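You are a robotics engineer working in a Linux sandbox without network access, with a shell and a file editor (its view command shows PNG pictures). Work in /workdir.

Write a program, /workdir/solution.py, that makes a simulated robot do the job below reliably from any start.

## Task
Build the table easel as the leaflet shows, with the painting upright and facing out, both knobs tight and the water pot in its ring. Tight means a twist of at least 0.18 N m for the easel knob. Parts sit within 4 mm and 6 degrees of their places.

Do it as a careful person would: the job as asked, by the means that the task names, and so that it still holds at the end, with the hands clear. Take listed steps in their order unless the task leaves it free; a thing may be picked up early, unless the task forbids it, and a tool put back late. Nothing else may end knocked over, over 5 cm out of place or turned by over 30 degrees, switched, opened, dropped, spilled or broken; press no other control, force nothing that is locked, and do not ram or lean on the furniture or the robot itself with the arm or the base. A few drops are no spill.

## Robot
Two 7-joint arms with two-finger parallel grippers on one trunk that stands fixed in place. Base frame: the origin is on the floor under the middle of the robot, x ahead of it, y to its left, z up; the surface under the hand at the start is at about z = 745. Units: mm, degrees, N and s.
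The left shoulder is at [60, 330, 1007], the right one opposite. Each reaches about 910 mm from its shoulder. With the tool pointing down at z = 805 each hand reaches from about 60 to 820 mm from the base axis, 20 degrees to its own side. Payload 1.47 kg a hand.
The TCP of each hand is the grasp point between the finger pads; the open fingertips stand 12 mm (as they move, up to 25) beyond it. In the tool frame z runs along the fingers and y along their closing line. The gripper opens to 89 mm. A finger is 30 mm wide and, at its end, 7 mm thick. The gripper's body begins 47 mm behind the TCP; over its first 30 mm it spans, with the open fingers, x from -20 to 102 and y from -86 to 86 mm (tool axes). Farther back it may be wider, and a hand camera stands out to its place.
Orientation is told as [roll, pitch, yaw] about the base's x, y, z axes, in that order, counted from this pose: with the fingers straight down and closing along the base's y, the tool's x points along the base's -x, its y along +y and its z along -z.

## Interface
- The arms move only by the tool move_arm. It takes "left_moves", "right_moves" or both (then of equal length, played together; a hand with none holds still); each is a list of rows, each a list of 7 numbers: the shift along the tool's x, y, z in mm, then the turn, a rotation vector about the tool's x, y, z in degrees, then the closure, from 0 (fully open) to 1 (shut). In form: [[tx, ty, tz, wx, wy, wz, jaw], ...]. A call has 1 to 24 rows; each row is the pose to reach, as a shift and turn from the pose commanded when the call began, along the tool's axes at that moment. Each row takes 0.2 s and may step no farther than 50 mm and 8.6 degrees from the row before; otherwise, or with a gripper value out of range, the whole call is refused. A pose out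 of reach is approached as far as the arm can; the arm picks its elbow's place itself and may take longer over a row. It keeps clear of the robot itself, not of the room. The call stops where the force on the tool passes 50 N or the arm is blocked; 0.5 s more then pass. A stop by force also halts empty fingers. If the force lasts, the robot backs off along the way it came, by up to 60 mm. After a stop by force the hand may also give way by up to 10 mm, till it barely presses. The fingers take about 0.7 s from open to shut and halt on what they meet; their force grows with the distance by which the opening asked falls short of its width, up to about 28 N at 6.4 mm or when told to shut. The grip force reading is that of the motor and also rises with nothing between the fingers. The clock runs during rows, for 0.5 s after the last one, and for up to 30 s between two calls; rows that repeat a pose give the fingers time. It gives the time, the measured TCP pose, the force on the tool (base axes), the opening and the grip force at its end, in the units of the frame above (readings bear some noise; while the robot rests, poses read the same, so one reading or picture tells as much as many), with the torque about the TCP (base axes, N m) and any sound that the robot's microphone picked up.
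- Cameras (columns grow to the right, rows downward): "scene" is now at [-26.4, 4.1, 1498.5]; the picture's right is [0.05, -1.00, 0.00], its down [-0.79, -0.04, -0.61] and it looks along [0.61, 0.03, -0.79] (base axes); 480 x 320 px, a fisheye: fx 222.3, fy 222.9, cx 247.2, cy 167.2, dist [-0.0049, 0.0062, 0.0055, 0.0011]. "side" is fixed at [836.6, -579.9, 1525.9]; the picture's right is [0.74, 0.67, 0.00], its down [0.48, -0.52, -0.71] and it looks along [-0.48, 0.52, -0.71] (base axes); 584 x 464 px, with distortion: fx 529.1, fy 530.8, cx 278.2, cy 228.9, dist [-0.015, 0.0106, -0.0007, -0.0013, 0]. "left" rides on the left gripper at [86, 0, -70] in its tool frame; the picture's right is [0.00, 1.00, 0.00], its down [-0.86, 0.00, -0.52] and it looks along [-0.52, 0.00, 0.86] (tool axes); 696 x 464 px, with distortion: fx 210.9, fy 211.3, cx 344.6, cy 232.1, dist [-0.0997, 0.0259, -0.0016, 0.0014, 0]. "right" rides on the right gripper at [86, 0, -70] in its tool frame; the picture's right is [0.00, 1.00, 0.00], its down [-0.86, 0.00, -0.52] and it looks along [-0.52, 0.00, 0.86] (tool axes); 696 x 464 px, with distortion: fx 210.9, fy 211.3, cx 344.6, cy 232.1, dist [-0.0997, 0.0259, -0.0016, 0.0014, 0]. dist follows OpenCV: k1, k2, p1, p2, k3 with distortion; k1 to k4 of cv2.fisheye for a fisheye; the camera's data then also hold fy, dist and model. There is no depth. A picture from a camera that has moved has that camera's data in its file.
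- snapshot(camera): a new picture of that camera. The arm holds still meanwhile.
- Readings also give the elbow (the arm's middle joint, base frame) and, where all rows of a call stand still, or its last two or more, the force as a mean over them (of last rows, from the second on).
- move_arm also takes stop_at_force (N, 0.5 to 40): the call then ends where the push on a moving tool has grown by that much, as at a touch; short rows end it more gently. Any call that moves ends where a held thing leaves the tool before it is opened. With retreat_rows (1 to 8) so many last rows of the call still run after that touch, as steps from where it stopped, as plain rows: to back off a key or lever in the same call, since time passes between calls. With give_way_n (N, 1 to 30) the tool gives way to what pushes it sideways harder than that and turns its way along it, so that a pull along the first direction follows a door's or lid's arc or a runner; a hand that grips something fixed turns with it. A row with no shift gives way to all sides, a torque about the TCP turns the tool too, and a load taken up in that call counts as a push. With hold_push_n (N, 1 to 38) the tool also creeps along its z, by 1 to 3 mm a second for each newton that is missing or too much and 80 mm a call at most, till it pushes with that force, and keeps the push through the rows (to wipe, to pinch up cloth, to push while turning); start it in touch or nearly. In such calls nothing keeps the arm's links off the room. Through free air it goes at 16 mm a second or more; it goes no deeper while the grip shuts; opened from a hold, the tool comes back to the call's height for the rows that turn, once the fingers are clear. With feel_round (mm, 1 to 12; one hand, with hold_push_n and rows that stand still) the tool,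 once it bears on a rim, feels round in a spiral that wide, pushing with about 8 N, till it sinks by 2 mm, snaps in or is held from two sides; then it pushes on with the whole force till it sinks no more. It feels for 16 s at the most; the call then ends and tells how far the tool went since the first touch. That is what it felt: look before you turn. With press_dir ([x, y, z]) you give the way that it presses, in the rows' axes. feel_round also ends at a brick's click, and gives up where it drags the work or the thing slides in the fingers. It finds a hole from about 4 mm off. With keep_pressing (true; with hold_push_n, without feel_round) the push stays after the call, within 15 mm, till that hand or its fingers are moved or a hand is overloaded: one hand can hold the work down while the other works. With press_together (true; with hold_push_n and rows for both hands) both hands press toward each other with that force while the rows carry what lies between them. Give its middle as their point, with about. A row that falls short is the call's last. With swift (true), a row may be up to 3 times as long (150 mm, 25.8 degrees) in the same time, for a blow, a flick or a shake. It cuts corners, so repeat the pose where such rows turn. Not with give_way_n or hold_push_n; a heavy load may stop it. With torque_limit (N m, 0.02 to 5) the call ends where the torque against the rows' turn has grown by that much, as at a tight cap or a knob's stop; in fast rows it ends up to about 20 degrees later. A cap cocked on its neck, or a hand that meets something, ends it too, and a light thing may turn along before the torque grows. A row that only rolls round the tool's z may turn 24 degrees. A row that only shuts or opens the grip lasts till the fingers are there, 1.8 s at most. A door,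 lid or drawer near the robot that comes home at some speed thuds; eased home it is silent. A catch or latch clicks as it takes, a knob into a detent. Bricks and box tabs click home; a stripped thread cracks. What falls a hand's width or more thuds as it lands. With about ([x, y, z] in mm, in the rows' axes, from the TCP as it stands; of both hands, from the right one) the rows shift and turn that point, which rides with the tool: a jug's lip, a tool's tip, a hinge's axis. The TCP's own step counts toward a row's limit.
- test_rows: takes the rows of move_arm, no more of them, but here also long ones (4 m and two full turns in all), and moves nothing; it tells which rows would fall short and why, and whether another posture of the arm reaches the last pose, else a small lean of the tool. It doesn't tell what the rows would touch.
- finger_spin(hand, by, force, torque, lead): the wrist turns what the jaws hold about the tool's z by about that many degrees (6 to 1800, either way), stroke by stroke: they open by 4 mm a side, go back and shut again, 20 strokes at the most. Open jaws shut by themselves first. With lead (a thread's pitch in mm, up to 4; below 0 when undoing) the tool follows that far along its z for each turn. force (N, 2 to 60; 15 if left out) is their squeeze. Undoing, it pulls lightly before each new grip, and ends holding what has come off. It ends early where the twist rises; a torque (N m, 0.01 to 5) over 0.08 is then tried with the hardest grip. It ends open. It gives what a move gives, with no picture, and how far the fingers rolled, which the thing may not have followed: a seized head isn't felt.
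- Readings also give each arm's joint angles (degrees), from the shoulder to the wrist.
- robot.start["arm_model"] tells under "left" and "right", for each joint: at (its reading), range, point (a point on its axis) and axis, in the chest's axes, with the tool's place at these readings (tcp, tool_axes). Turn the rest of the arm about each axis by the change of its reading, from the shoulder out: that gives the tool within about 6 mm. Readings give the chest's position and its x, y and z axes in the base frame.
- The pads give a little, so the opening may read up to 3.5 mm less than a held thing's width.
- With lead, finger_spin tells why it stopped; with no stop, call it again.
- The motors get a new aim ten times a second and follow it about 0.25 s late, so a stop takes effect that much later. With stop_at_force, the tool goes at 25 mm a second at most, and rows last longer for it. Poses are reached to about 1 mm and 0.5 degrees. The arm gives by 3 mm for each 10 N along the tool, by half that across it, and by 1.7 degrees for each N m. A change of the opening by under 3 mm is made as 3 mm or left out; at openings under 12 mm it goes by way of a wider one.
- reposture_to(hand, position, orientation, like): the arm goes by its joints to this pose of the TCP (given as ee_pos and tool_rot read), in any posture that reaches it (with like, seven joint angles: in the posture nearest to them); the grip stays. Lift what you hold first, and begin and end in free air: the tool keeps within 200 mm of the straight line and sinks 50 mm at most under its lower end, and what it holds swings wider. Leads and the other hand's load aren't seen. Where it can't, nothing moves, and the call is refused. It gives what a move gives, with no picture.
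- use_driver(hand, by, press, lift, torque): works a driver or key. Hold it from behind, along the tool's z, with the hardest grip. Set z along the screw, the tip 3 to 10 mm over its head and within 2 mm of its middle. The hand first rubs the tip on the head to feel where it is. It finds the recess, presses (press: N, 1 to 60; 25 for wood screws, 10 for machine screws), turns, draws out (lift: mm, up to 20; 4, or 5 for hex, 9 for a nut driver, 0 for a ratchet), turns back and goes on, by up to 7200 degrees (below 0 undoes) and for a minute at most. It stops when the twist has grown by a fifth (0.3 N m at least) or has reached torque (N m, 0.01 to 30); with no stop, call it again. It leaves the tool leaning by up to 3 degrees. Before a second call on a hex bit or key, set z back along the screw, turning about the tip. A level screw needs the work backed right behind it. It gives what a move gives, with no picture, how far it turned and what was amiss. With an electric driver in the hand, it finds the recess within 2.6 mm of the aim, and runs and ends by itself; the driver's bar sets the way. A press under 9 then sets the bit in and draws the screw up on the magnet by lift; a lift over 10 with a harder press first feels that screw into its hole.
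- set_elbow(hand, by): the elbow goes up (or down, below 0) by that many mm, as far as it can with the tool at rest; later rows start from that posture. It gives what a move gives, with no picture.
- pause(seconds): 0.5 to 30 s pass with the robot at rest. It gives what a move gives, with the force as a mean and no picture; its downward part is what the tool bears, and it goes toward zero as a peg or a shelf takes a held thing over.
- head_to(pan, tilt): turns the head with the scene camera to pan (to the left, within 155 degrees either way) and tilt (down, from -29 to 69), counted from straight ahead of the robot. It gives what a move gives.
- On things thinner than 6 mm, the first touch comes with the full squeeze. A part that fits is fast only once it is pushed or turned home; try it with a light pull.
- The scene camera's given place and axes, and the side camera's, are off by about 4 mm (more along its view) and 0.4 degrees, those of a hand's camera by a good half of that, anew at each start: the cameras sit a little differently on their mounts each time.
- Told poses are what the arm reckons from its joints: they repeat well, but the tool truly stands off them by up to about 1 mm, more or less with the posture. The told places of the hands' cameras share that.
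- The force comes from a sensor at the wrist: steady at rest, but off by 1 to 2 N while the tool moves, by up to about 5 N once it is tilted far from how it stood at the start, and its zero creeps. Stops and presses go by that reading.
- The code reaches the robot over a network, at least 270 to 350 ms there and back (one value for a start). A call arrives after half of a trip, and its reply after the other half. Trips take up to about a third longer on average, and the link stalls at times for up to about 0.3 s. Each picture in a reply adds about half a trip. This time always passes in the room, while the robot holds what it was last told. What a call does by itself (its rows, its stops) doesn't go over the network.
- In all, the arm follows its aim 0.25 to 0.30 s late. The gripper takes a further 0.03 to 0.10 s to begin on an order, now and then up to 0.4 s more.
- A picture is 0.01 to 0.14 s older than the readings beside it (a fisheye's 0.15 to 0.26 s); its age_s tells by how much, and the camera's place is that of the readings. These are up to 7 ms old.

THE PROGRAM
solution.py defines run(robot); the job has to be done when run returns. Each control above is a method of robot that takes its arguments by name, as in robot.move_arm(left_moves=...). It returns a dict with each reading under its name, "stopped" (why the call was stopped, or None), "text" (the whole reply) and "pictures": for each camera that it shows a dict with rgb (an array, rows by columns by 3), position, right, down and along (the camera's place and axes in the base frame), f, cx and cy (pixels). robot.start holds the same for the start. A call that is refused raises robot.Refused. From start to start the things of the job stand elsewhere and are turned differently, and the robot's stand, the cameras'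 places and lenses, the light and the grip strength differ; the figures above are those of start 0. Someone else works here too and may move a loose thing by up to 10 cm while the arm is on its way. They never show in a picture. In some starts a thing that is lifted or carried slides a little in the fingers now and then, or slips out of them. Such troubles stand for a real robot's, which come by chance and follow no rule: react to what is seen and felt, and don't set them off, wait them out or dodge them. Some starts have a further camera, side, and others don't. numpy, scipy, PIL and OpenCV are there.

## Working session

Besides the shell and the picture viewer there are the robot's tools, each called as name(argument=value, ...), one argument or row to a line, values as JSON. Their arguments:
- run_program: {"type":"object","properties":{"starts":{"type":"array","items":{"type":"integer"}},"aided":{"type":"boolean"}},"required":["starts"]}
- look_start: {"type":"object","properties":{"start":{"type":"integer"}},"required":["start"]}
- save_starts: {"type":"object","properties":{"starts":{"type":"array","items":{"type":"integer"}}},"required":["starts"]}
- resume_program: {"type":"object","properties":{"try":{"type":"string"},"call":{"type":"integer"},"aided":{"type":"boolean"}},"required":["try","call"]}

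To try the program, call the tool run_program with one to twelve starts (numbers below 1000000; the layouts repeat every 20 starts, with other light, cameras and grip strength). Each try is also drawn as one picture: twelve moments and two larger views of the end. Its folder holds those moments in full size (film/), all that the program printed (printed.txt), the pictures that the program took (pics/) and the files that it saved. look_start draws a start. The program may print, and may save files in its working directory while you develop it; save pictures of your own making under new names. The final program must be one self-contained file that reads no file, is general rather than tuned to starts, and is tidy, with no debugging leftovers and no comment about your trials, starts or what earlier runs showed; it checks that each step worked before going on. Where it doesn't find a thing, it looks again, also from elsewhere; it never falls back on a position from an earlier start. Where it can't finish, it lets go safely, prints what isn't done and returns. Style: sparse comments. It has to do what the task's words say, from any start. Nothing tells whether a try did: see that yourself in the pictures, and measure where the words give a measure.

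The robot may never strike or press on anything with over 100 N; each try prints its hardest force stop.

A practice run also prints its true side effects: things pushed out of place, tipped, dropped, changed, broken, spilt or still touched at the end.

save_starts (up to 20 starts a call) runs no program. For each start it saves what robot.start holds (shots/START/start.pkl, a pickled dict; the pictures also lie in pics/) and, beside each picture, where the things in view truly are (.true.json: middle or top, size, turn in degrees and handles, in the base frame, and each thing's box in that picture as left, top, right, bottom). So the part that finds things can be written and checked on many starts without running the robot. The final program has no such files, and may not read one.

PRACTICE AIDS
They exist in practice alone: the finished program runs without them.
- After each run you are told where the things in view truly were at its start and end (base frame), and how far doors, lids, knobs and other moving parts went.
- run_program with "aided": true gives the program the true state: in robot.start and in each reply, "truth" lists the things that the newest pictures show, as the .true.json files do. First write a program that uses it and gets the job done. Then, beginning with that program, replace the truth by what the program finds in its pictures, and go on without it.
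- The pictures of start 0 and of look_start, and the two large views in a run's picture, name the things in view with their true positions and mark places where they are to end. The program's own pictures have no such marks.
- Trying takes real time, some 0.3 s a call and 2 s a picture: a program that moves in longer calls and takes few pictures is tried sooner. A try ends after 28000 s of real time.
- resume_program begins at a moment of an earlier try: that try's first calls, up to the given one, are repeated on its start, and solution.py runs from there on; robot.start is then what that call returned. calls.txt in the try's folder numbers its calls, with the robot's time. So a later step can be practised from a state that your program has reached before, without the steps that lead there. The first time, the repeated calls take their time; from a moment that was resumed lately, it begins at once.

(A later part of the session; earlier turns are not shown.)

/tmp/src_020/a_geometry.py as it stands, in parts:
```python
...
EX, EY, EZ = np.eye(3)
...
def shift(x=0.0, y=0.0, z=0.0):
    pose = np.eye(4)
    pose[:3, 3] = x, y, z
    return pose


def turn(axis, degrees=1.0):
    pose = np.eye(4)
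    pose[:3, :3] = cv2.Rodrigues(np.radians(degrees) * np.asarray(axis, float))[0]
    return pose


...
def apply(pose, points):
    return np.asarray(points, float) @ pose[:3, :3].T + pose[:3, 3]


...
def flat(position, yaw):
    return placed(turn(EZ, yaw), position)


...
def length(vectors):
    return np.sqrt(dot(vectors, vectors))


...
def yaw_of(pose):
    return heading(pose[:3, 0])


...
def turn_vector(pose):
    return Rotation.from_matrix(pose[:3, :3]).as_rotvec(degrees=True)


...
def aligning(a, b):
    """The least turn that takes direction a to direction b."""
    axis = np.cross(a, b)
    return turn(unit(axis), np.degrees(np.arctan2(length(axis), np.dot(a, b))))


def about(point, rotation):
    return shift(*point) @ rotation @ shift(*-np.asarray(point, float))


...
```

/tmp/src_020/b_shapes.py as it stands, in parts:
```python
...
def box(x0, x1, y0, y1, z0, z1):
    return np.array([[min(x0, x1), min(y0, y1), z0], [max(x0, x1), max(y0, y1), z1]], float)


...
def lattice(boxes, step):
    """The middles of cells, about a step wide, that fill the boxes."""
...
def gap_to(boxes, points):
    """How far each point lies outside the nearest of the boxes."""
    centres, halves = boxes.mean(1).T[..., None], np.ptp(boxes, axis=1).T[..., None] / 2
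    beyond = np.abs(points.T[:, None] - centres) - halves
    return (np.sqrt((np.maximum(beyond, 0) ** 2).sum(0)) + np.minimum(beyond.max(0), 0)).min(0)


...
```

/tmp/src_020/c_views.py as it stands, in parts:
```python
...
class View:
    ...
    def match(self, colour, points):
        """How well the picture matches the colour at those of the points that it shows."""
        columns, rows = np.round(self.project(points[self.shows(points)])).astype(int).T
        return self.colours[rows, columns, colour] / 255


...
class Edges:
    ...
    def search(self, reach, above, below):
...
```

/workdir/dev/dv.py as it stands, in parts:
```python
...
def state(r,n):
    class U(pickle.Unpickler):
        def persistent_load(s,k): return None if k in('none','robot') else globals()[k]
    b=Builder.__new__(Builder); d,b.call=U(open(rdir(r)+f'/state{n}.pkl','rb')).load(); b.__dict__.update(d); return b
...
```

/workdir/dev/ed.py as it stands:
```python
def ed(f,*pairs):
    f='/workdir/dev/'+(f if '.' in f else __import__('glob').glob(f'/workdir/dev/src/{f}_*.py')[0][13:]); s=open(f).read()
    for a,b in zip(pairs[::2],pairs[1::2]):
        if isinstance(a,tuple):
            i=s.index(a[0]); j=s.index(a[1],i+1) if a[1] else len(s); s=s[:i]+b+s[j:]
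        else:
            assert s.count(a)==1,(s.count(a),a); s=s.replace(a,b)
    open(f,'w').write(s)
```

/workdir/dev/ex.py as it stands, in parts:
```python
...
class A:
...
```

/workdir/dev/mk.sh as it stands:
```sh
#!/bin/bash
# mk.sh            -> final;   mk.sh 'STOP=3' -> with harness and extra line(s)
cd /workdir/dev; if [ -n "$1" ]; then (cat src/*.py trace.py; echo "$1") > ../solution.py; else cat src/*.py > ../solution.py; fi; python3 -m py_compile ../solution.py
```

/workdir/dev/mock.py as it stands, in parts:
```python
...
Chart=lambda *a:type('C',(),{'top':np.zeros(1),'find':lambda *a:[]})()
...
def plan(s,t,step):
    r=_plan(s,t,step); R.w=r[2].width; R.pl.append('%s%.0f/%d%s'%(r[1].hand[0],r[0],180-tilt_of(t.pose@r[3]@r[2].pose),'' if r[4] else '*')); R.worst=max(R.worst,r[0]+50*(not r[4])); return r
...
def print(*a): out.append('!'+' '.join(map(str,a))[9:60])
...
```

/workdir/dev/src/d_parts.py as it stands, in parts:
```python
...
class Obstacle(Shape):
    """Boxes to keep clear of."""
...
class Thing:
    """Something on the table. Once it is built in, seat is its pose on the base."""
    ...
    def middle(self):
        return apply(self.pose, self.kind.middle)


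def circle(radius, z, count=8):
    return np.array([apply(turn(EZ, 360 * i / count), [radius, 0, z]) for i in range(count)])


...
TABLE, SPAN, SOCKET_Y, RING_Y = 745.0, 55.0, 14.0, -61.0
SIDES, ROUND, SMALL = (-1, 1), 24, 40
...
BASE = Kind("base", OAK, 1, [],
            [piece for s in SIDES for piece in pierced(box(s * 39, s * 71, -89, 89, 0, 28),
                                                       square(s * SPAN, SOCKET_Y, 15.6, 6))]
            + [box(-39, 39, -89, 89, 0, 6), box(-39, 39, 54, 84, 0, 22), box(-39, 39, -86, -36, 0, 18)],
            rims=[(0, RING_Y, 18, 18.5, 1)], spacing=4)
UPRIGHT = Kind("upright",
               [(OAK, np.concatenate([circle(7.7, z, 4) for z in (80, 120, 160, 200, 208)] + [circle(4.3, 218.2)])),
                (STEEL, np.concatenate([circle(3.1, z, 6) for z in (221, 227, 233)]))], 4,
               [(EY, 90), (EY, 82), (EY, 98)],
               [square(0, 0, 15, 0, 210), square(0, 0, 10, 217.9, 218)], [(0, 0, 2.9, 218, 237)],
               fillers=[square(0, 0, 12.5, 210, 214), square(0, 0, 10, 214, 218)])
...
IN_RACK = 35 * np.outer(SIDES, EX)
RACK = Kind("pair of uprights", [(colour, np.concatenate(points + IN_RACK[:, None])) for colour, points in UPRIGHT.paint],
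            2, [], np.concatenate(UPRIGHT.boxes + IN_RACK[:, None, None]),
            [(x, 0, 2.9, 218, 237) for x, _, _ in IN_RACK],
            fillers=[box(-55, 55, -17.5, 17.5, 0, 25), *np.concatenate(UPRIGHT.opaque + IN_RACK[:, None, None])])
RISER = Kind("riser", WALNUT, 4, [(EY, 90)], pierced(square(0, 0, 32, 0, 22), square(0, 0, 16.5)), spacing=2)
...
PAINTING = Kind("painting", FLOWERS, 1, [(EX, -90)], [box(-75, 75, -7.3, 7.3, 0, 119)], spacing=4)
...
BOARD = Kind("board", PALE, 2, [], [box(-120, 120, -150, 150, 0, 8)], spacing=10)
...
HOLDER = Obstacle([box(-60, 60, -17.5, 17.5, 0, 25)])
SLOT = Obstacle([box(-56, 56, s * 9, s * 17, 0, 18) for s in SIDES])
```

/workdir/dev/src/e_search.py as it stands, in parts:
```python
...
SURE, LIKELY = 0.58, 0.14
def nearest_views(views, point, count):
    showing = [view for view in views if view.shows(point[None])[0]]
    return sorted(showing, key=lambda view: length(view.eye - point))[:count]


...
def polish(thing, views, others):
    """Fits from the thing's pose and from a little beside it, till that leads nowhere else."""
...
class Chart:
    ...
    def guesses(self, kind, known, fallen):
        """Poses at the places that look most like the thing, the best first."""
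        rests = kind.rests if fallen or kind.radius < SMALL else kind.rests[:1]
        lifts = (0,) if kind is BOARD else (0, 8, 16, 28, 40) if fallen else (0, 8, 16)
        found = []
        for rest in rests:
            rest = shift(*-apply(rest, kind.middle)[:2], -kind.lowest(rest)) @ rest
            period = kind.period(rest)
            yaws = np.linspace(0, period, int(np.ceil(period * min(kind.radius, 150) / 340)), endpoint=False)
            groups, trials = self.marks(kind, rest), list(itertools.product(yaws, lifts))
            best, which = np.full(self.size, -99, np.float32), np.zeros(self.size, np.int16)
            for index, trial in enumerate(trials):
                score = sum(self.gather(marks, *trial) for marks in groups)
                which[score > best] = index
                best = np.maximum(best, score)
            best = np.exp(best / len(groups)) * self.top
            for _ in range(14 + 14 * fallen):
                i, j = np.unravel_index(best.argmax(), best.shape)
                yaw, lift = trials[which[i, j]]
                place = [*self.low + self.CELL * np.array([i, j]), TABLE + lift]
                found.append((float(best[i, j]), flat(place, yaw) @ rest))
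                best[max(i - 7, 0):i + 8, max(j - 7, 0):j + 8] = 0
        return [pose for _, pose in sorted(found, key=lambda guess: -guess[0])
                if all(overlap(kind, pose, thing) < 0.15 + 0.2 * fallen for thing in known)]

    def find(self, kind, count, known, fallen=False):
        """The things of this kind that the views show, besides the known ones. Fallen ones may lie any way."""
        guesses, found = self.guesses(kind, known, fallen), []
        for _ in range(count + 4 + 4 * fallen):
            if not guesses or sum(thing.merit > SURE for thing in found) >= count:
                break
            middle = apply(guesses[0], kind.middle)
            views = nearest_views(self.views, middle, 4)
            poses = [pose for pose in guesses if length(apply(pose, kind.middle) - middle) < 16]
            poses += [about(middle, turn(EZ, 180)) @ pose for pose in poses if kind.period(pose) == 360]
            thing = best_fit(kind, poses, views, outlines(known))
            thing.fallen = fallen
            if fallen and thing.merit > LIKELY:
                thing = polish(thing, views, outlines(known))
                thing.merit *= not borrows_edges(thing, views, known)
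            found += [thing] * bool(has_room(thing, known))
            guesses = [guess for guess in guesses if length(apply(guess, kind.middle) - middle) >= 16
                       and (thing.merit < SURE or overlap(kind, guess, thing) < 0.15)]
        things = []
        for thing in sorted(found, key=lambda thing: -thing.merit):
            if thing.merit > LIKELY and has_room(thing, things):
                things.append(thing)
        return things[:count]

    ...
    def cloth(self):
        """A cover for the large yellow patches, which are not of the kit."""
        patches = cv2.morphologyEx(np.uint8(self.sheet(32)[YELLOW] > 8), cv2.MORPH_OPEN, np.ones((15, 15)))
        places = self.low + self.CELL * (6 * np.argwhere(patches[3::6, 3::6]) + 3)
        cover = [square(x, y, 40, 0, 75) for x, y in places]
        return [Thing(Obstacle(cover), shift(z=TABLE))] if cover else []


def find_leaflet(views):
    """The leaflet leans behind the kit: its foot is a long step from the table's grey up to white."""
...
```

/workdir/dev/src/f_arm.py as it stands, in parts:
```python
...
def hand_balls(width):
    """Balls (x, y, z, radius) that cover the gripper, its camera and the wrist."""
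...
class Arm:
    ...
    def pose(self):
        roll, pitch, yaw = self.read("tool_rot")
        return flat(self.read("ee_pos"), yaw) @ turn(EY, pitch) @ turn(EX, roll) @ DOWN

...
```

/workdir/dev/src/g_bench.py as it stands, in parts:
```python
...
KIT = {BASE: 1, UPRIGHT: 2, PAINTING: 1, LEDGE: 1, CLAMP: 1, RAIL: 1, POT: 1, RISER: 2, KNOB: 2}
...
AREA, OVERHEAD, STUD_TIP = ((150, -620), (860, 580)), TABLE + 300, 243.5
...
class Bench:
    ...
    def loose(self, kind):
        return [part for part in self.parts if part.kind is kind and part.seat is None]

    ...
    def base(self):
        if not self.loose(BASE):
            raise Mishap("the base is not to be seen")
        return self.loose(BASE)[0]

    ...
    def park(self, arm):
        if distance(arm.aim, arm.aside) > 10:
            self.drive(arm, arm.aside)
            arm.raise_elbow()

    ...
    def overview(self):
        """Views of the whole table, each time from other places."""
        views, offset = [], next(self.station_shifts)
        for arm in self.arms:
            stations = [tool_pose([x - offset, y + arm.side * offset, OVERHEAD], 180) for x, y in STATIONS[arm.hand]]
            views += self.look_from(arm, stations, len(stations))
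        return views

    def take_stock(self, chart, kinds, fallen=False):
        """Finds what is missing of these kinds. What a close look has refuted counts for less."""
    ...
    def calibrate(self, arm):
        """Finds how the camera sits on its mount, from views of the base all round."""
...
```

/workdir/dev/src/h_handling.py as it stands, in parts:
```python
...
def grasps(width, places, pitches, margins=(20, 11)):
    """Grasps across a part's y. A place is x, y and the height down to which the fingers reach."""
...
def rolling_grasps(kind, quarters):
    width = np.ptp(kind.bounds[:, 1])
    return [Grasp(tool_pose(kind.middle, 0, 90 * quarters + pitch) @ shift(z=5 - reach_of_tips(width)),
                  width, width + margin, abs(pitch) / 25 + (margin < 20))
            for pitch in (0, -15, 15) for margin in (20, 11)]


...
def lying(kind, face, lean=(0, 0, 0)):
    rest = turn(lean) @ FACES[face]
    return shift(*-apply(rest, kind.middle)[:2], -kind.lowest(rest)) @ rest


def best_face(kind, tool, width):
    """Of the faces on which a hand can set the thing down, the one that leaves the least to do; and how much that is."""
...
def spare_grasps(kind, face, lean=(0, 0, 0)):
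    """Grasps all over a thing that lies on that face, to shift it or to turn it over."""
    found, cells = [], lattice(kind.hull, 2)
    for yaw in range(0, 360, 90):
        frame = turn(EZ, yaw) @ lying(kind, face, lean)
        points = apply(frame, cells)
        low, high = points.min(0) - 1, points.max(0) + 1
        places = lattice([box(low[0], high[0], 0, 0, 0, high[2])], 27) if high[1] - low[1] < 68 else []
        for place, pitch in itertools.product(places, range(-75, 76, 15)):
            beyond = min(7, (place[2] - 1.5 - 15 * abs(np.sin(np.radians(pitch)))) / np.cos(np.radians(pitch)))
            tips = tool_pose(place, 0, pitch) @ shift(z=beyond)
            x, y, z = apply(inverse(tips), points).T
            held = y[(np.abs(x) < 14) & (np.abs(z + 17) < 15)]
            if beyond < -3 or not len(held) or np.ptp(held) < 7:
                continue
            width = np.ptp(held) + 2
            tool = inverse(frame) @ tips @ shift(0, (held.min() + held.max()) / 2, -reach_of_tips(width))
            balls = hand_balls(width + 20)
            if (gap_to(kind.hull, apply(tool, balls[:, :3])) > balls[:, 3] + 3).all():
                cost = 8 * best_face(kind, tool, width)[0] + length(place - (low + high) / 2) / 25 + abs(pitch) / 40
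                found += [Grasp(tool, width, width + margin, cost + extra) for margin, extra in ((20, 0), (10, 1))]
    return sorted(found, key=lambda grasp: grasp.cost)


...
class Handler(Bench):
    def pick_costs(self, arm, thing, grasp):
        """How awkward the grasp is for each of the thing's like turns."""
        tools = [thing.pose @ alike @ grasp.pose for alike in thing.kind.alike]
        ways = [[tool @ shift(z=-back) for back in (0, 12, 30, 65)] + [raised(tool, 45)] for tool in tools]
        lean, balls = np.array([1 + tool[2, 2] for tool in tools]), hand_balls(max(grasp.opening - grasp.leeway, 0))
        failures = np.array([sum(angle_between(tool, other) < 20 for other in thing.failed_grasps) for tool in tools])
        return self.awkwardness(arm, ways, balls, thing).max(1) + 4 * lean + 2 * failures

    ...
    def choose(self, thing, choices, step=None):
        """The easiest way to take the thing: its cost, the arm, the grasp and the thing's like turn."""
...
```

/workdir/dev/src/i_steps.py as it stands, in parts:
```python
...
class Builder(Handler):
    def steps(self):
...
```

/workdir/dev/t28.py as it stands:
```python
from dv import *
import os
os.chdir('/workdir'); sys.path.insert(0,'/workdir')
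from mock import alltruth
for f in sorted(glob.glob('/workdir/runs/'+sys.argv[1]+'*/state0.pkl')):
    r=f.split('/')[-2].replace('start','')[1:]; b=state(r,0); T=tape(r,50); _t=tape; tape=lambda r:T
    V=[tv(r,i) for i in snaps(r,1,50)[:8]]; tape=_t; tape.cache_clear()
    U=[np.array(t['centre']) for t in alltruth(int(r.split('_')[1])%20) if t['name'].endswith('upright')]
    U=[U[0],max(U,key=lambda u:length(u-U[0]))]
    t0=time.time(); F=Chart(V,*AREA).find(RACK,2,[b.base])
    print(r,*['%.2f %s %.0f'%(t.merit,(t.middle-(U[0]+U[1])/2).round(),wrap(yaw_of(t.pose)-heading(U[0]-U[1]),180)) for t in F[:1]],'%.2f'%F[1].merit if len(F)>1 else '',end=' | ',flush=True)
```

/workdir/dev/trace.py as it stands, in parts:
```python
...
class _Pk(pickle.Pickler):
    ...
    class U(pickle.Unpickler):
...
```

```bash
cd /workdir/dev; python3 - <<'E'
from ed import ed
ed('e','lifts = (0,) if kind is BOARD else (0, 8, 16, 28, 40) if fallen else (0, 8, 16)','lifts = {BOARD: (0,), RACK: (8,)}.get(kind, (0, 8, 16, 28, 40) if fallen else (0, 8, 16))')
ed('t28.py','F=Chart(V,*AREA).find(RACK,2,[b.base])','C=Chart(V,*AREA); F=C.find(RACK,2,[b.base]); G=C.guesses(RACK,[b.base],False); F=[polish(F[0],nearest_views(V,F[0].middle,4),[])]+F[1:]; print([i for i,g in enumerate(G) if length(apply(g,RACK.middle)-(U[0]+U[1])/2)<15],end=" ")')
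E
(python3 t28.py '02[01]' > /tmp/a.txt 2>&1 &); python3 t28.py '02[234]'; cat /tmp/a.txt
```

```text
[0] 22_61 0.58 [2. 0. 0.] 0  | [0] 22_65 0.52 [-1.  1. -1.] 0 0.21 | [0] 22_66 0.50 [-0.  0.  0.] -1  | [0] 22_72 0.49 [-1.  2. -1.] -0  | [0] 22_73 0.52 [ 1. -0.  0.] -0  | [0] 22_74 0.49 [0. 1. 0.] -0  | [0] 22_75 0.46 [-1. -0.  1.] -0  | [0] 22_78 0.46 [-1. -0. -1.] 1  | [0] 23_80 0.58 [-0. -0.  0.] 0  | [0] 23_82 0.47 [-0. -0.  1.] 1  | [0] 23_83 0.49 [ 0. -0.  0.] -0  | [5] 23_87 0.61 [-0. -0.  0.] -0  | [0] 23_88 0.48 [0. 1. 1.] -0  | [0] 23_90 0.27 [38. 31.  1.] 88  | [0] 23_96 0.53 [-0.  0. -0.] -0  | [0] 23_99 0.53 [ 0. -0. -0.] 1  | [0] 24_100 0.54 [-0. -1. -0.] -0  | [0] 24_101 0.55 [0. 0. 0.] -0  | [0] 24_104 0.32 [-0.  1.  4.] -3 0.17 | [0] 20_41 0.66 [-0.  1.  0.] -0  | [0] 20_44 0.35 [ 2. -2. -2.] 0 0.16 | [0] 20_46 0.47 [-0. -0. -0.] -1  | [0] 20_48 0.49 [-1. -1.  0.] -0 0.16 | [0, 1] 20_49 0.18 [-18.  67.   3.] 30 0.19 | [0] 20_52 0.51 [ 0. -1. -0.] 0  | [0] 20_54 0.49 [-0.  1.  0.] -0  | [0] 20_57 0.37 [1. 1. 1.] -2  | [0] 21_40 0.53 [ 1.  0. -0.] -0  | [0] 21_46 0.17 [ 9. 70. -1.] -9 0.16 | [0] 21_48 0.22 [ 34. -41.  -1.] 80 0.17 | [0] 21_49 0.36 [-1.  1.  0.] 2  | [0] 21_50 0.50 [ 1. -0.  0.] -0  | [0] 21_53 0.61 [ 0.  1. -1.] -0  | [0] 21_54 0.49 [-0.  1.  0.] -0  | [0] 21_57 0.47 [-1.  0.  2.] 0  | Traceback (most recent call last):
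  File "/workdir/dev/t28.py", line 10, in <module>
    t0=time.time(); C=Chart(V,*AREA); F=C.find(RACK,2,[b.base]); G=C.guesses(RACK,[b.base],False); F=[polish(F[0],nearest_views(V,F[0].middle,4),[])]+F[1:]; print([i for i,g in enumerate(G) if length(apply(g,RACK.middle)-(U[0]+U[1])/2)<15],end=" ")
                                                                                                             ~^^^
IndexError: list index out of range
```

```bash
cd /workdir/dev; python3 - <<'E'
from ed import ed
ed('e','if fallen and thing.merit > LIKELY:','if fallen and thing.merit > LIKELY or kind is RACK:')
ed('t28.py','F=C.find(RACK,2,[b.base])','F=C.find(RACK,1,[b.base])',' F=[polish(F[0],nearest_views(V,F[0].middle,4),[])]+F[1:];','','print([i for i,g in enumerate(G) if length(apply(g,RACK.middle)-(U[0]+U[1])/2)<15],end=" ")','print(int(length(apply(G[0],RACK.middle)-(U[0]+U[1])/2)),"%ds"%(time.time()-t0),end=" ")')
E
(python3 t28.py '02[01]' > /tmp/a.txt 2>&1 &); timeout 570 python3 t28.py '02[34]'; cat /tmp/a.txt
```

```text
5 4s 23_80 0.58 [-0. -0.  0.] 0  | 2 10s 23_82 0.47 [-0. -0.  1.] 1  | 7 11s 23_83 0.49 [ 0. -0.  0.] -0  | 20 3s 23_87 0.61 [-0. -0.  0.] -0  | 6 8s 23_88 0.48 [0. 1. 1.] -0  | 4 16s 23_90 0.32 [4. 0. 0.] 5  | 6 9s 23_96 0.53 [-0.  0. -0.] -0  | 3 14s 23_99 0.53 [ 0. -0. -0.] 1  | 1 10s 24_100 0.54 [-0. -1. -0.] -0  | 2 19s 24_101 0.55 [0. 0. 0.] -0  | 4 6s 24_104 0.32 [-0.  1.  4.] -3  | 7 10s 24_109 0.40 [-0. -0. -0.] 0  | 1 3s 24_110 0.63 [ 1. -1.  1.] -0  | 2 8s 24_111 0.47 [ 0. -0. -1.] -0  | 4 2s 24_113 0.64 [ 1. -1.  0.] 0  | 4 11s 24_117 0.42 [-0.  0.  1.] 0  | 5 3s 20_41 0.66 [-0.  1.  0.] -0  | 4 10s 20_44 0.35 [ 2. -2. -2.] 0  | 6 11s 20_46 0.47 [-0. -0. -0.] -1  | 9 13s 20_48 0.49 [-1. -1.  0.] -0  | 14 12s 20_49 0.29 [-9. -1.  0.]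 13  | 3 8s 20_52 0.51 [ 0. -1. -0.] 0  | 5 10s 20_54 0.49 [-0.  1.  0.] -0  | 4 10s 20_57 0.37 [1. 1. 1.] -2  | 5 14s 21_40 0.53 [ 1.  0. -0.] -0  | 6 11s 21_46 0.47 [ 0.  0. -0.] -1  | 9 11s 21_48 0.46 [-1. -0. -1.] -1  | 3 11s 21_49 0.36 [-1.  1.  0.] 2  | 4 15s 21_50 0.50 [ 1. -0.  0.] -0  | 4 1s 21_53 0.61 [ 0.  1. -1.] -0  | 
```

```bash
cd /workdir/dev; python3 - <<'E'
from ed import ed
ed('g',('    def survey(self):','        self.fixtures += chart.cloth()'),'''    def find_tall_parts(self, chart):
        """Starts the stock afresh with the base, the uprights in their holder and the painting in its slot."""
        self.parts = self.loose(BASE)
        self.take_stock(chart, [BASE])
        for rack in chart.find(RACK, 1, self.parts):
            self.parts += [Thing(UPRIGHT, rack.pose @ shift(*place), rack.merit) for place in IN_RACK]
            self.parts.append(Thing(HOLDER, rack.pose))
        self.take_stock(chart, (UPRIGHT, PAINTING))
        self.parts += [Thing(SLOT, painting.pose) for painting in self.loose(PAINTING)]

    def survey(self):
        for arm in self.arms:
            self.park(arm)
        views = self.overview()
        self.parts = []
        self.find_tall_parts(Chart(views, *AREA))
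        self.fixtures = find_leaflet(self.first_views + views)
        for arm in reversed(self.arms):
            self.calibrate(arm)
        chart = Chart(views, *AREA)
        self.boards = [Thing(BOARD, flat([*board.middle[:2], TABLE], yaw_of(board.pose)))
                       for board in chart.find(BOARD, 2, [])]
        self.find_tall_parts(chart)
        self.take_stock(chart, KIT)
''','''            found = chart.find(kind, missing + len(refuted), self.parts, fallen)
''','''            found = chart.find(kind, missing + len(refuted), self.parts, fallen) if missing else []
''')
ed('d','HOLDER = Obstacle([box(-60, 60, -17.5, 17.5, 0, 25)])\n','','IN_RACK = 35 * np.outer(SIDES, EX)','HOLDER, IN_RACK = Obstacle([box(-56, 56, -17.5, 17.5, 0, 25)]), 35 * np.outer(SIDES, EX)','fillers=[box(-55, 55, -17.5, 17.5, 0, 25), ','fillers=[*HOLDER.hull, ')
E
cat > t29.py <<'E'
from dv import *
b=state('24_111',2); rng=np.random.default_rng(1); st=[s for s in b.steps() if s.kind is RISER][0]
t=b.loose(RISER)[0]; out=[]
for i in range(40):
    yaw=rng.uniform(0,90) if i%2 else rng.normal(0,6); face=int(i%4==3)
    rest=turn(EZ,yaw)@lying(RISER,face); pts=apply(rest,RISER.points); lo=np.array([-39,-36])-pts.min(0)[:2]+1; hi=np.array([39,54])-pts.max(0)[:2]-1
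    xy=np.clip(rng.uniform(lo-10,hi+10),lo,hi); t.pose=b.base.pose@shift(*xy,6)@rest
    t0=time.time(); r=b.plan(t,st); out.append('%.0f/%d%s'%(r[0],r[2].leeway,'' if r[4] else '*'))
print(*out)
E
time python3 t29.py
```

```text
121/0* 19/0 16/0 34/16* 42/30* 46/30* 38/16* 22/0* 30/16* 121/0* 121/0* 52/30* 11/0 12/0 39/16* 50/30* 49/30* 43/30* 121/0* 46/30* 53/30* 31/16* 14/0 121/0* 15/0 15/0 46/30* 34/16* 47/30* 12/0 48/30* 23/0* 14/0 14/0* 12/0 13/0* 43/30* 39/16* 49/30* 55/30*
real	1m1.731s
user	1m1.682s
sys	0m0.116s
```

```bash
cd /workdir/dev; cp src/h_handling.py /tmp/h_before_rim.py; python3 - <<'E'
from ed import ed
ed('h','''        places = lattice([box(low[0], high[0], 0, 0, 0, high[2])], 27) if high[1] - low[1] < 68 else []
        for place, pitch in itertools.product(places, range(-75, 76, 15)):
''','''        places = lattice([box(low[0], high[0], 0, 0, 0, high[2])], 27)
        if kind.radius < SMALL:
            places = np.r_[places, lattice([box(low[0] - 10, high[0] + 10, 0, 0, 6, high[2] + 7)], 8)]
        for place, pitch in itertools.product(places if high[1] - low[1] < 68 else [], range(-75, 76, 15)):
''','''            held = y[(np.abs(x) < 14) & (np.abs(z + 17) < 15)]
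            if beyond < -3 or not len(held) or np.ptp(held) < 7:
                continue
            width = np.ptp(held) + 2
''','''            held = y[(np.abs(x) < 14) & (np.abs(z + 16) < 15)]
            if beyond < -3 or not len(held) or np.ptp(held) < 7:
                continue
            width = np.ptp(held) + 2
            area = 8 * len(held) / width
''','''                cost = 8 * best_face(kind, tool, width)[0] + length(place - (low + high) / 2) / 25 + abs(pitch) / 40
''','''                cost = (8 * best_face(kind, tool, width)[0] + length(place - (low + high) / 2) / 25 + abs(pitch) / 40
                        + 400 / area)
''')
ed('t29.py',"'%.0f/%d%s'%(r[0],r[2].leeway,","'%.0f(%.0f)/%d%s'%(r[0],r[2].cost,r[2].leeway,")
E
time timeout 550 python3 t29.py
```

```text
real	9m10.007s
user	9m9.809s
sys	0m0.088s
```

```bash
cd /workdir/dev; python3 - <<'E'
from ed import ed
ed('h','''        if kind.radius < SMALL:
            places = np.r_[places, lattice([box(low[0] - 10, high[0] + 10, 0, 0, 6, high[2] + 7)], 8)]
        for place, pitch in itertools.product(places if high[1] - low[1] < 68 else [], range(-75, 76, 15)):
''','''        rim = [high * (x, 0, z) for x, z in ((-1, 0.5), (-0.8, 1.1), (0, 1.1), (0.8, 1.1), (1, 0.5)) if kind.radius < SMALL]
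        trials = [*itertools.product(places, range(-75, 76, 15)), *itertools.product(rim, (-30, -12, 0, 12, 30))]
        for place, pitch in trials if high[1] - low[1] < 68 else []:
''')
ed('t29.py',"out.append(","print(","'*'))","'*'),'%ds'%(time.time()-t0),end=' | ',flush=True)")
E
time timeout 300 python3 t29.py
```

```text
48(45)/30* 7s | 19(3)/0 0s | 16(4)/0 0s | 29(15)/0* 1s | 37(31)/16* 5s | 48(43)/30* 7s | 39(32)/16* 5s | 19(15)/0* 1s | 26(23)/0* 2s | 51(46)/30* 7s | 56(46)/30* 7s | 16(14)/0* 1s | 11(4)/0 0s | 12(3)/0 0s | 35(31)/16* 5s | 49(43)/30* 7s | 50(45)/30* 7s | 33(20)/0* 2s | 49(36)/16* 7s | 32(25)/0* 1s | 54(46)/30* 7s | 27(23)/0* 2s | 14(3)/0 0s | 40(31)/16* 6s | 15(4)/0 0s | 15(3)/0 0s | 47(45)/30* 7s | 17(15)/0* 1s | 47(36)/16* 7s | 12(4)/0 0s | 45(36)/16* 7s | 21(15)/0* 1s | 14(4)/0 0s | 16(13)/0* 1s | 12(3)/0 0s | 14(12)/0* 1s | 36(31)/16* 5s | 37(31)/16* 5s | 47(36)/16* 6s | 39(29)/16* 5s | 
real	2m35.175s
user	2m35.102s
sys	0m0.100s
```

```bash
cd /workdir/dev; cat > t30.py <<'E'
from dv import *
b=state('24_111',2); rng=np.random.default_rng(1); st=[s for s in b.steps() if s.kind is RISER][0]
t=b.loose(RISER)[0]
for i in range(40):
    yaw=rng.uniform(0,90) if i%2 else rng.normal(0,6); face=int(i%4==3)
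    rest=turn(EZ,yaw)@lying(RISER,face); pts=apply(rest,RISER.points); lo=np.array([-39,-36])-pts.min(0)[:2]+1; hi=np.array([39,54])-pts.max(0)[:2]-1
    xy=np.clip(rng.uniform(lo-10,hi+10),lo,hi); t.pose=b.base.pose@shift(*xy,6)@rest
    if i not in (0,4,5,6,9,10,14,15,16,18,20,23,26,28,30,36,37,38,39): continue
    R=[]
    for g in spare_grasps(RISER,face):
        if g.opening-g.width>15: continue
        for m in (10,5):
            gaps,rad=b.gaps(b.arms[0],np.array([t.pose@g.pose]),hand_balls(g.width+m),t); gaps=gaps[0,:-4]; rad=rad[:-4]
            R.append((gaps[rad<10].min(),gaps[rad>10].min(),m))
    R=np.array(R); A=R[R[:,2]==10]; B=R[R[:,2]==5]
    print(i,face,int(yaw),xy.round(),'fingers',A[:,0].max().round(1),'body',A[:,1].max().round(1),'both',A[:,:2].min(1).max().round(1),B[:,:2].min(1).max().round(1))
E
python3 t30.py
```

```text
0 0 2 [ 21. -18.] fingers 6.1 body 21.7 both -2.6 -2.6
4 0 -4 [18. -5.] fingers 7.9 body 21.7 both -4.9 -3.1
5 0 40 [-15.   3.] fingers 6.8 body -3.9 both -3.9 -3.9
6 0 -4 [-15.  27.] fingers 2.5 body 21.7 both -2.3 -0.7
9 0 24 [-17.  32.] fingers 2.1 body 12.6 both -5.7 -5.0
10 0 0 [-22.  18.] fingers 9.0 body 15.0 both -6.3 -6.8
14 0 -4 [-15.  34.] fingers 2.1 body 21.7 both -2.9 -0.8
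15 1 45 [ 1. 27.] fingers 15.0 body -2.4 both -2.4 -2.4
16 0 -3 [20. 23.] fingers 4.4 body 17.2 both -6.3 -5.3
18 0 -3 [-21.  35.] fingers 2.1 body 21.7 both -6.3 -6.4
20 0 -1 [-21.  20.] fingers 7.6 body 17.2 both -6.3 -6.8
23 1 86 [-21.   8.] fingers 20.5 body 13.1 both -4.2 -4.2
26 0 -8 [20. 20.] fingers 5.7 body 12.6 both -5.6 -3.7
28 0 -7 [-20.  33.] fingers 2.1 body 21.7 both -6.0 -4.5
30 0 2 [-20.   1.] fingers 12.5 body 21.7 both -6.3 -5.4
36 0 -9 [-15.  -8.] fingers 6.1 body 21.7 both -3.4 -2.7
37 0 6 [-15.  28.] fingers 2.1 body 20.5 both -2.2 -2.1
38 0 5 [-21.  -0.] fingers 11.9 body 21.7 both -6.3 -5.2
39 1 37 [10.  6.] fingers 15.5 body -4.1 both -4.8 -4.8
```

```bash
cd /workdir; python3 - <<'E'
import glob,re,collections
C=collections.Counter(); N=collections.Counter()
for f in sorted(glob.glob('runs/0[12]*/log.txt')):
    if '015_start8' in f: continue
    last=-99
    for l in open(f):
        m=re.match(r'\[(\d+) ',l)
        if not m: continue
        n=int(m.group(1))
        if '] DROP' in l: last=n
        if '=== STEP' in l: N[l.split()[5]]+=1
        m=re.search(r'Held up: the (.*) slipped out',l)
        if m and n-last>4: C[m.group(1)]+=1; print(f[5:17],n,m.group(1),end=' | ')
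print(); print(C); print(N)
E
```

```text
016_start27/ 355 knob | 018_start25/ 75 upright | 020_start49/ 77 upright | 020_start52/ 146 riser | 022_start61/ 56 upright | 022_start66/ 116 riser | 022_start74/ 166 ledge | 022_start74/ 182 ledge | 022_start74/ 395 knob | 022_start78/ 276 knob | 023_start90/ 286 head rail | 023_start90/ 312 head rail | 023_start96/ 295 knob | 024_start101 84 upright | 024_start101 246 clamp bar | 024_start111 188 riser | 
Counter({'knob': 4, 'upright': 4, 'riser': 3, 'ledge': 2, 'head rail': 2, 'clamp bar': 1})
Counter({'upright': 102, 'riser': 90, 'knob': 69, 'ledge': 44, 'painting': 43, 'clamp': 42, 'head': 38, 'water': 29})
```

```bash
cd /workdir/dev; python3 - <<'E'
from ed import ed
ed('h','''FACES = [turn(EY''','''def rescue_grasps(kind, face, up):
    """Sets of grasps, each more far-fetched than the last. With leeway, the fingers have to make room for themselves."""
    small, lean = kind.radius < SMALL, tuple(turn_vector(aligning(apply(FACES[face], up), EZ)))
    yield (rolling_grasps(kind, face) if face and small else []) + spare_grasps(kind, face)
    for way in [lean, *circle(18, 0, 4 * small)]:
        yield spare_grasps(kind, face, tuple(way))
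    for leeway in (16, 30):
        yield [grasp._replace(leeway=leeway) for grasp in spare_grasps(kind, face, lean)]


FACES = [turn(EY''',('        rolling = rolling_grasps(kind, face) if','        return (*direct, True) if direct[0] < 100 <= spare'),'''        for choices in rescue_grasps(kind, face, thing.pose[2, :3]):
            spare = self.choose(thing, choices)
            if min(direct[0], spare[0]) < 100:
                break
''','''- grasp.width) < 3.5
''','''- grasp.width) < (3.5 if ready else 7)
''','+ 4 * lean + 2 * failures','+ 4 * lean + 2 * failures ** 4')
E
time timeout 500 python3 t29.py
```

```text
24(23)/0* 5s | 19(3)/0 0s | 16(4)/0 0s | 29(15)/0* 2s | 24(22)/0* 5s | 30(22)/0* 5s | 26(21)/0* 5s | 19(15)/0* 1s | 26(23)/0* 2s | 32(24)/0* 5s | 24(21)/0* 5s | 16(14)/0* 1s | 11(4)/0 0s | 12(3)/0 0s | 25(23)/0* 5s | 27(24)/0* 5s | 24(22)/0* 5s | 33(20)/0* 2s | 25(23)/0* 5s | 32(25)/0* 2s | 24(22)/0* 5s | 27(23)/0* 2s | 14(3)/0 0s | 14(11)/0* 6s | 15(4)/0 0s | 15(3)/0 0s | 26(24)/0* 5s | 17(15)/0* 1s | 25(23)/0* 5s | 12(4)/0 0s | 23(21)/0* 5s | 21(15)/0* 1s | 14(4)/0 0s | 16(13)/0* 1s | 12(3)/0 0s | 14(12)/0* 1s | 24(23)/0* 5s | 24(23)/0* 5s | 23(21)/0* 5s | 73(60)/0* 5s | 
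real	2m12.245s
user	2m11.337s
sys	0m0.107s
```

```bash
cd /workdir/dev; ./mk.sh 'STOP=4; MAXT=1200; MAXR=1200; RESUME=("024_start111",2)
def FIX(b):
    r=b.loose(RISER); r[0].pose=flat([488,55,751],8); r[0].fallen=True
    b.parts[5].pose=flat([571.5,368,753],-89)
'
```

```text
(no output)
```

resume_program(
  try="024_start111",
  call=195,
  aided=true,
)

```text
start 111: the program ran to its end; ended at 1029 s after 157 calls; force stops 0; side effects: none; picture: runs/025_start111/film.png
truly, at the start (base frame, mm): easel base middle [452.0, 68.0, 759.0], turned -86.0 degrees; easel upright middle [571.0, 403.0, 872.0], turned -89.0 degrees; riser block middle [463.0, 386.0, 764.0], turned 124.0 degrees; easel upright middle [572.0, 333.0, 872.0], turned -89.0 degrees; riser block middle [503.0, 312.0, 764.0], turned -89.0 degrees; canvas ledge middle [465.0, 470.0, 763.0], turned 13.0 degrees; flower painting middle [570.0, -160.0, 813.0], turned -90.0 degrees; clamp bar middle [465.0, -213.0, 772.0], turned 5.0 degrees; head rail middle [337.0, 327.0, 766.0], turned -89.0 degrees; blue water pot middle [408.0, -105.0, 771.0], turned -95.0 degrees; easel knob middle [435.0, -316.0, 757.0], turned -41.0 degrees; easel knob middle [609.0, -235.0, 765.0], turned 128.0 degrees; easel fittings board middle [460.0, -160.0, 758.0], turned -90.0 degrees; easel parts board middle [457.0, 330.0, 761.0], turned -89.0 degrees
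truly, at the end (base frame, mm): easel base middle [454.0, 43.0, 759.0], turned -97.0 degrees; easel upright middle [474.0, 96.0, 870.0], turned -97.0 degrees; riser block middle [482.0, 19.0, 762.0], turned -15.0 degrees; easel upright middle [461.0, -13.0, 870.0], turned -97.0 degrees; riser block middle [474.0, 96.0, 784.0], turned 173.0 degrees; canvas ledge middle [465.0, 470.0, 763.0], turned 13.0 degrees; flower painting middle [570.0, -161.0, 813.0], turned -90.0 degrees; clamp bar middle [465.0, -215.0, 772.0], turned 5.0 degrees; head rail middle [337.0, 327.0, 766.0], turned -89.0 degrees; blue water pot middle [408.0, -106.0, 771.0], turned -95.0 degrees; easel knob middle [435.0, -316.0, 757.0], turned -41.0 degrees; easel knob middle [609.0, -237.0, 765.0], turned 127.0 degrees; easel fittings board middle [460.0, -161.0, 758.0], turned -90.0 degrees; easel parts board middle [457.0, 330.0, 761.0], turned -89.0 degrees; easel leaflet middle [761.0, 170.0, 878.0], turned -79.0 degrees
117 the fingers missed the riser.
130 the fingers missed the riser.
173 the fingers missed the riser.
182 no hand can get at the riser.
198 the fingers missed the riser.
214 the fingers missed the riser.
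223 no hand can get at the riser.
235 the fingers missed the riser.
241 no hand can get at the riser.
253 the fingers missed the riser.
259 no hand can get at the riser.
GUARD
steps 4
```

```bash
cd /workdir; ./lg 25_111 100 150 f | cut -c1-150; ./lg 25_111 150 215 m | cut -c1-150
```

```text
102 === STEP 2 riser [-55 14 28] cpu 1
102 PLAN 24.5 left g22.9 [-20.4 27.9 0 -176.9] False
103 r 24 [252 -433.9 1117.4] [0 0 -167.9] F [-0.1 0.4 0.3] Mz 0 w 88.9 
104 r 5 [250.4 -529.4 1058.6] [-0.2 0 -179.8] F [-0.6 0.3 0.4] Mz 0 w 88.9 
105 l 21 [488.1 5.3 954.5] [-0.1 -0.1 -177] F [0.5 0.1 -0.4] Mz -0.02 w 88.9 
107 l 9 [455.3 102.5 997.8] [-0.1 -0.1 -177] F [0.4 0.1 -0.1] Mz -0.01 w 88.9 
109 l 10 [548 58.3 926.6] [-0.2 -0.1 -177] F [0.4 0.3 0] Mz 0 w 88.9 
110 LOCATE [0.4 -1.1 -0.5] riser [488.4 53.9 761.5] y8 t0 m0.74 TRUE d[0.4 -1.1 -0.5] y8 t0
110 PLAN 24.3 left g22.9 [-20.4 27.9 0 -176.8] False
111 l 6 [525.3 86.8 847.7] [20.5 -28.3 177.9] F [0.4 0 -0.2] Mz -0.02 w 47.9 
113 l 1 [521.8 85.5 838] [20.5 -28.3 177.9] F [0.4 0.2 -0.1] Mz -0.01 w 47.9 
114 l 11 {5} [495.5 67.3 793.4] [20.5 -28.4 177.9] F [0.4 0.1 0] Mz -0.02 w 47.9 
115 l 1 [500.2 71.7 799.2] [20.5 -28.4 178.3] F [-0.8 10.2 13.2] Mz 0.01 w 0 
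116 l 1 [500.2 72 799.7] [20.5 -28.4 178.3] F [0.1 0.1 -0.2] Mz 0 w 47.2 
117 l 4 [525.9 88.7 846.6] [20.6 -28.5 177.8] F [0.2 0 -0.3] Mz -0.02 w 47.2 
117 !! Held up: the fingers missed the riser.
117 PLAN 26.3 left g22.9 [-20.3 28 0 -177.1] False
118 l 14 [452.2 20.3 996.6] [0.1 -0.2 -177] F [0.5 0.4 -0.6] Mz 0 w 47.2 
120 l 9 [505 109.5 956.3] [0.1 -0.3 -177] F [0.5 0.1 -0.2] Mz -0.01 w 47.2 
122 l 4 [530.2 11 957.7] [-0.1 0 -177] F [0.3 0.2 0.1] Mz -0.01 w 47.2 
123 LOCATE [2.2 -7.9 0.3] riser [490.8 46 762.5] y3.4 t0 m0.77 TRUE d[0.8 -1 0.5] y4 t0
123 PLAN 28 left g22.9 [-18.1 29.4 0 178.5] False
124 l 6 [530.7 76.6 848.1] [20.8 -28.3 173.2] F [0.3 -0.2 -0.1] Mz -0.03 w 47.2 
126 l 1 [525.9 74.1 839] [20.5 -28.3 172.8] F [0.6 0.2 -0.1] Mz -0.01 w 47.2 
127 l 12 {5} [499.3 57.9 793.2] [20.5 -28.2 172.9] F [0.5 0.4 0] Mz 0.01 w 47.2 
128 l 1 [502.1 58.7 799] [20.6 -27.9 173] F [1.1 2.9 8.7] Mz -0.01 w 0 
129 l 1 [502.1 58.9 799.3] [20.6 -27.9 173] F [0.4 0.1 -0.1] Mz -0.01 w 47.2 
130 l 4 [530.2 76.9 847.5] [20.8 -28.3 172.9] F [0.3 0.2 -0.4] Mz 0 w 47.2 
130 !! Held up: the fingers missed the riser.
130 PLAN 4.2 left g0 [0.5 -0.5 0 91.1] True
131 l 19 [454.2 309.1 930] [0 -0.3 91] F [0.3 0.2 -0.2] Mz -0.01 w 47.2 
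133 l 4 [553.8 341.9 928] [0.1 0.2 91.2] F [0.5 0.1 -0.2] Mz 0 w 47.2 
134 LOCATE [26 93.8 -0.3] riser [529.9 404.2 763.2] y-2.7 t0 m0.73 TRUE d[0.9 0.2 -0.8] y-93 t0
134 PLAN 4.2 left g0 [0 0 0 177.3] True
135 l 14 [527.9 355.3 927.6] [-0.1 0.1 177.6] F [0.5 0.2 -0.5] Mz -0.01 w 47.2 
137 l 4 [502.4 455.2 927.5] [0 0.1 177.3] F [0.8 0.1 -0.5] Mz -0.01 w 47.2 
138 LOCATE [-0.2 -0.9 0.7] riser [529.7 403.3 763.9] y86.9 t0 m0.80 TRUE d[0.7 -0.7 -0.1] y-93 t0
138 PLAN 4.2 left g0 [0 0 0 176.9] True
139 l 4 [529.8 403.2 847.1] [0.1 -0.2 177] F [0.4 0.3 -0.1] Mz -0.01 w 51.8 
141 l 1 [529.6 403.3 837.1] [0.1 -0.2 176.9] F [0.4 0.3 -0.2] Mz 0 w 51.8 
142 l 11 {5} [529.8 403.9 782] [0.1 -0.2 176.9] F [0.4 0.2 -0.2] Mz -0.01 w 51.8 
143 l 1 [529.6 403.7 782.2] [0.1 -0.1 176.9] F [0.3 0.4 -0.1] Mz -0.01 w 32 
145 l 5 [529.8 403.7 832.3] [0.1 -0.1 177] F [0.7 0.5 -0.4] Mz -0.02 w 32 
146 HELD 0.70/0.49 TRUE d[0.9 0.7 0] y-93 t0
147 l 14 [405.1 159.6 1040.7] [0.1 0.1 94] F [0.4 0.4 -0.6] Mz -0.01 w 32 
148 HELD SLID [0 0 -8][0 0 -0] 0.78/0.49 TRUE d[0.1 -0.5 -0.6] y-176 t0
149 l 4 [515.6 166.8 1040.7] [0 0 93.9] F [0.2 0.4 -0.4] Mz -0.01 w 32 
150 HELD 0.72/0.49 TRUE d[0.6 -0.3 -0.6] y-176 t0
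150 HELD 0.72/0.49 TRUE d[0.6 -0.3 -0.6] y-176 t0
152 HELD 0.76/0.49 TRUE d[-0.1 -0.7 -0.9] y-176 t0
152 BASE True [9.4 2.6 0][0 0 -3.8] 0.67 638 TRUE d[1 -0.1 0.4] y-91 t0
152 STUDS [55.6 12.7] [-54 14.5] 0.73 43 0.59 94
154 l 10 {2.5} [470.6 111.7 1017.9] [0 -0.1 89.9] w 32 
155 l 9 {6} [469.6 113.1 976.2] [0 -0.1 89.9] w 32 
160 BASE True [1.3 0.1 -0][0 0 -0.8] 0.86 356 TRUE d[1.1 -1.4 0.4] y-91 t0
160 ACCEPT? [-0.4 0.5 -0.4] t0.3 merits 0.70 0.71 TRUE d[1.2 -1.2 0.1] y-180 t0
160 DONE riser [470.7 111.4 784.4] y-90.7 t0 m0.80 TRUE d[0.7 -1.6 0.4] y-180 t0
160 === STEP 3 riser [55 14 28] cpu 32
160 PLAN 19 left g15.1 [-0.7 12 0 -176.9] False
166 LOCATE [0.7 -13 0.9] riser [491.4 33.1 763.1] y-1.1 t0 m0.73 TRUE d[0.4 -0.9 1.1] y-1 t0
166 PLAN 39.6 left g28.8 [0.3 18 0 178.9] False
170 l 12 {5} [502.9 32.4 799.8] [0.1 -17.8 178.8] w 52.6 TOUCH
173 !! Held up: the fingers missed the riser.
173 PLAN 40.8 right g28.8 [0.3 18 0 -1.1] False
175 l set_ 0 {'hand': 'left', 'by': 300} [249.8 529.8 1060.4] [-0.3 0.1 179.8] w 51.5 
182 LOCATE [-0.1 -13.3 -3.4] riser [491.3 19.8 759.7] y-6.9 t0 m0.69 TRUE d[0.3 -0.2 -2.3] y-6 t0
182 PLAN 122.2 left g9.2 [0 0 0 83.1] False
182 !! Held up: no hand can get at the riser.
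182 PLAN 122.2 left g9.2 [0 0 0 83.1] False
185 r set_ 0 {'hand': 'right', 'by': 300} [250.7 -530.2 1060.4] [-0.1 0.2 -179.9] w 88.9 
191 LOCATE [0.2 -0.7 3.6] riser [491.5 19.1 763.3] y173.7 t0 m0.57 TRUE d[0.5 -0.9 1.3] y-6 t0
191 PLAN 68.2 left g22.9 [-12.8 32.1 0 168.8] False
195 l 12 {5} [501.3 29.2 794.2] [20.5 -28.6 163.5] w 47.5 
198 !! Held up: the fingers missed the riser.
198 PLAN 122.2 left g9.2 [0 0 0 83.8] False
204 LOCATE [-0.7 -0.6 -0] riser [490.9 18.7 762.9] y-9.6 t0 m0.64 TRUE d[-0.1 -1.3 0.9] y-9 t0
204 PLAN 58 right g22.3 [-15.5 15 0 168.5] False
206 l set_ 0 {'hand': 'left', 'by': 300} [250.6 530.4 1059.4] [-0.1 0 -180] w 47.5 
211 r 11 {5} [496.8 36.1 793.7] [18.5 -11.4 166.5] w 26.6 
214 !! Held up: the fingers missed the riser.
214 PLAN 122.2 left g9.2 [0 0 0 80.3] False
```

```bash
cd /workdir/dev; python3 - <<'E'
from ed import ed
ed('h',('        places = lattice([box(low[0], high[0]','            beyond = min(7'),'''        places = [*lattice([box(low[0], high[0], 0, 0, 0, high[2])], 27)] + [high[2] * EZ] * bool(kind.radius < SMALL)
        for place, pitch in itertools.product(places if high[1] - low[1] < 68 else [], range(-75, 76, 15)):
''','''            if beyond < -3 or not len(held) or np.ptp(held) < 7:
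                continue
            width = np.ptp(held) + 2
            area = 8 * len(held) / width
''','''            if beyond < -3 or not len(held) or np.ptp(held) < 7:
                continue
            width, area = np.ptp(held) + 2, 2 * min((held < held.min() + 3.9).sum(), (held > held.max() - 3.9).sum())
''','''            if (gap_to(kind.hull, apply(tool''','''            if area > 60 and (gap_to(kind.hull, apply(tool''',
'''    yield (rolling_grasps(kind, face) if face and small else []) + spare_grasps(kind, face)
''','''    special = rolling_grasps(kind, face) if face and small else BY_THE_WALL if kind is RISER else []
    yield special + spare_grasps(kind, face)
''','''PITCHES = (0, -12, 12, -25, 25)
''','''PITCHES = (0, -12, 12, -25, 25)
BY_THE_WALL = grasps(8, [(0, 12, 15.8)], (45, -45), (7,))
''','''        lean, balls = np.array([1 + tool[2, 2] for tool in tools]), hand_balls(max(grasp.opening - grasp.leeway, 0))
''','''        lean, opening = np.array([1 + tool[2, 2] for tool in tools]), max(grasp.opening - grasp.leeway, 0)
        balls = np.unique(np.r_[hand_balls(opening), hand_balls(min(opening, grasp.width))], axis=0)
''','''        if direct[0] < 100 and len(thing.failed_grasps) < 2:''','''        if direct[0] < 100 and len(thing.failed_grasps) < 2 and self.pick_costs(*direct[1:2], thing, direct[2]).min() < 10:''')
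ed('h','''self.pick_costs(*direct[1:2], thing, direct[2]).min() < 10:''','''True:''',' and True:',':')
E
time timeout 500 python3 t29.py
```

```text
5(2)/0* 0s | 19(3)/0 0s | 16(4)/0 0s | 27(13)/0* 2s | 4(2)/0* 0s | 17(12)/30* 12s | 17(11)/16* 11s | 16(13)/0* 1s | 26(14)/0* 5s | 4(2)/0* 0s | 6(2)/0* 0s | 14(12)/0* 1s | 11(4)/0 0s | 12(3)/0 0s | 18(11)/16* 11s | 20(14)/30* 12s | 7(2)/0* 0s | 18(12)/16* 10s | 17(11)/30* 11s | 25(14)/0* 6s | 7(2)/0* 0s | 5(2)/0* 0s | 14(3)/0 0s | 20(14)/0* 6s | 15(4)/0 0s | 15(3)/0 0s | 6(2)/0* 0s | 23(12)/0* 1s | 15(11)/30* 12s | 12(4)/0 0s | 5(2)/0* 0s | 22(12)/0* 1s | 14(4)/0 0s | 7(2)/0* 0s | 12(3)/0 0s | 14(12)/0* 1s | 4(2)/0* 0s | 6(2)/0* 0s | 6(2)/0* 0s | 22(14)/0* 8s | 
real	2m18.286s
user	2m17.147s
sys	0m1.131s
```

```bash
cd /workdir/dev; python3 - <<'E'
from ed import ed
ed('h','''BY_THE_WALL = grasps(8, [(0, 12, 15.8)], (45, -45), (7,))
''','''BY_THE_WALL = [grasp._replace(pose=about((0, 12, 19), turn(EX, roll)) @ grasp.pose, cost=grasp.cost + abs(roll) / 4)
               for grasp in grasps(8, [(0, 12, 16)], (38, -38, 52, -52), (7,)) for roll in (0, -16, 16)]
''',('        if direct[0] < 100 and len(thing.failed_grasps) < 2:','    def inspect'),'''        tightness = self.pick_costs(direct[1], thing, direct[2]).min() + 50 * (len(thing.failed_grasps) >= 2)
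        if direct[0] < 100 and tightness < 9:
            return *direct, True
        for choices in rescue_grasps(kind, face, thing.pose[2, :3]):
            spare = self.choose(thing, choices)
            if min(direct[0], spare[0]) < 100:
                break
        return (*direct, True) if direct[0] < 100 and tightness < spare[0] + 3 else (*spare, False)

''')
E
time timeout 500 python3 t29.py; ./mk.sh 'STOP=4; MAXT=1000; MAXR=900; RESUME=("024_start111",2)
def FIX(b):
    r=b.loose(RISER); r[0].pose=flat([488,55,751],8); r[0].fallen=True
    b.parts[5].pose=flat([571.5,368,753],-89)
'
```

```text
4(2)/0* 0s | 3(2)/0* 0s | 16(4)/0 0s | 27(13)/0* 1s | 3(2)/0* 0s | 5(2)/0* 0s | 3(2)/0* 0s | 16(13)/0* 1s | 6(2)/0* 0s | 3(2)/0* 0s | 3(2)/0* 0s | 14(12)/0* 1s | 11(4)/0 0s | 12(3)/0 0s | 3(2)/0* 0s | 20(14)/30* 12s | 3(2)/0* 0s | 4(2)/0* 0s | 3(2)/0* 0s | 25(14)/0* 6s | 3(2)/0* 0s | 5(2)/0* 0s | 14(3)/0 0s | 20(14)/0* 6s | 15(4)/0 0s | 15(3)/0 0s | 4(2)/0* 0s | 23(12)/0* 1s | 3(2)/0* 0s | 12(4)/0 0s | 4(2)/0* 0s | 22(12)/0* 1s | 14(4)/0 0s | 3(2)/0* 0s | 12(3)/0 0s | 14(12)/0* 1s | 3(2)/0* 0s | 3(2)/0* 0s | 4(2)/0* 0s | 22(14)/0* 8s | 
real	1m10.107s
user	1m10.023s
sys	0m0.168s
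```

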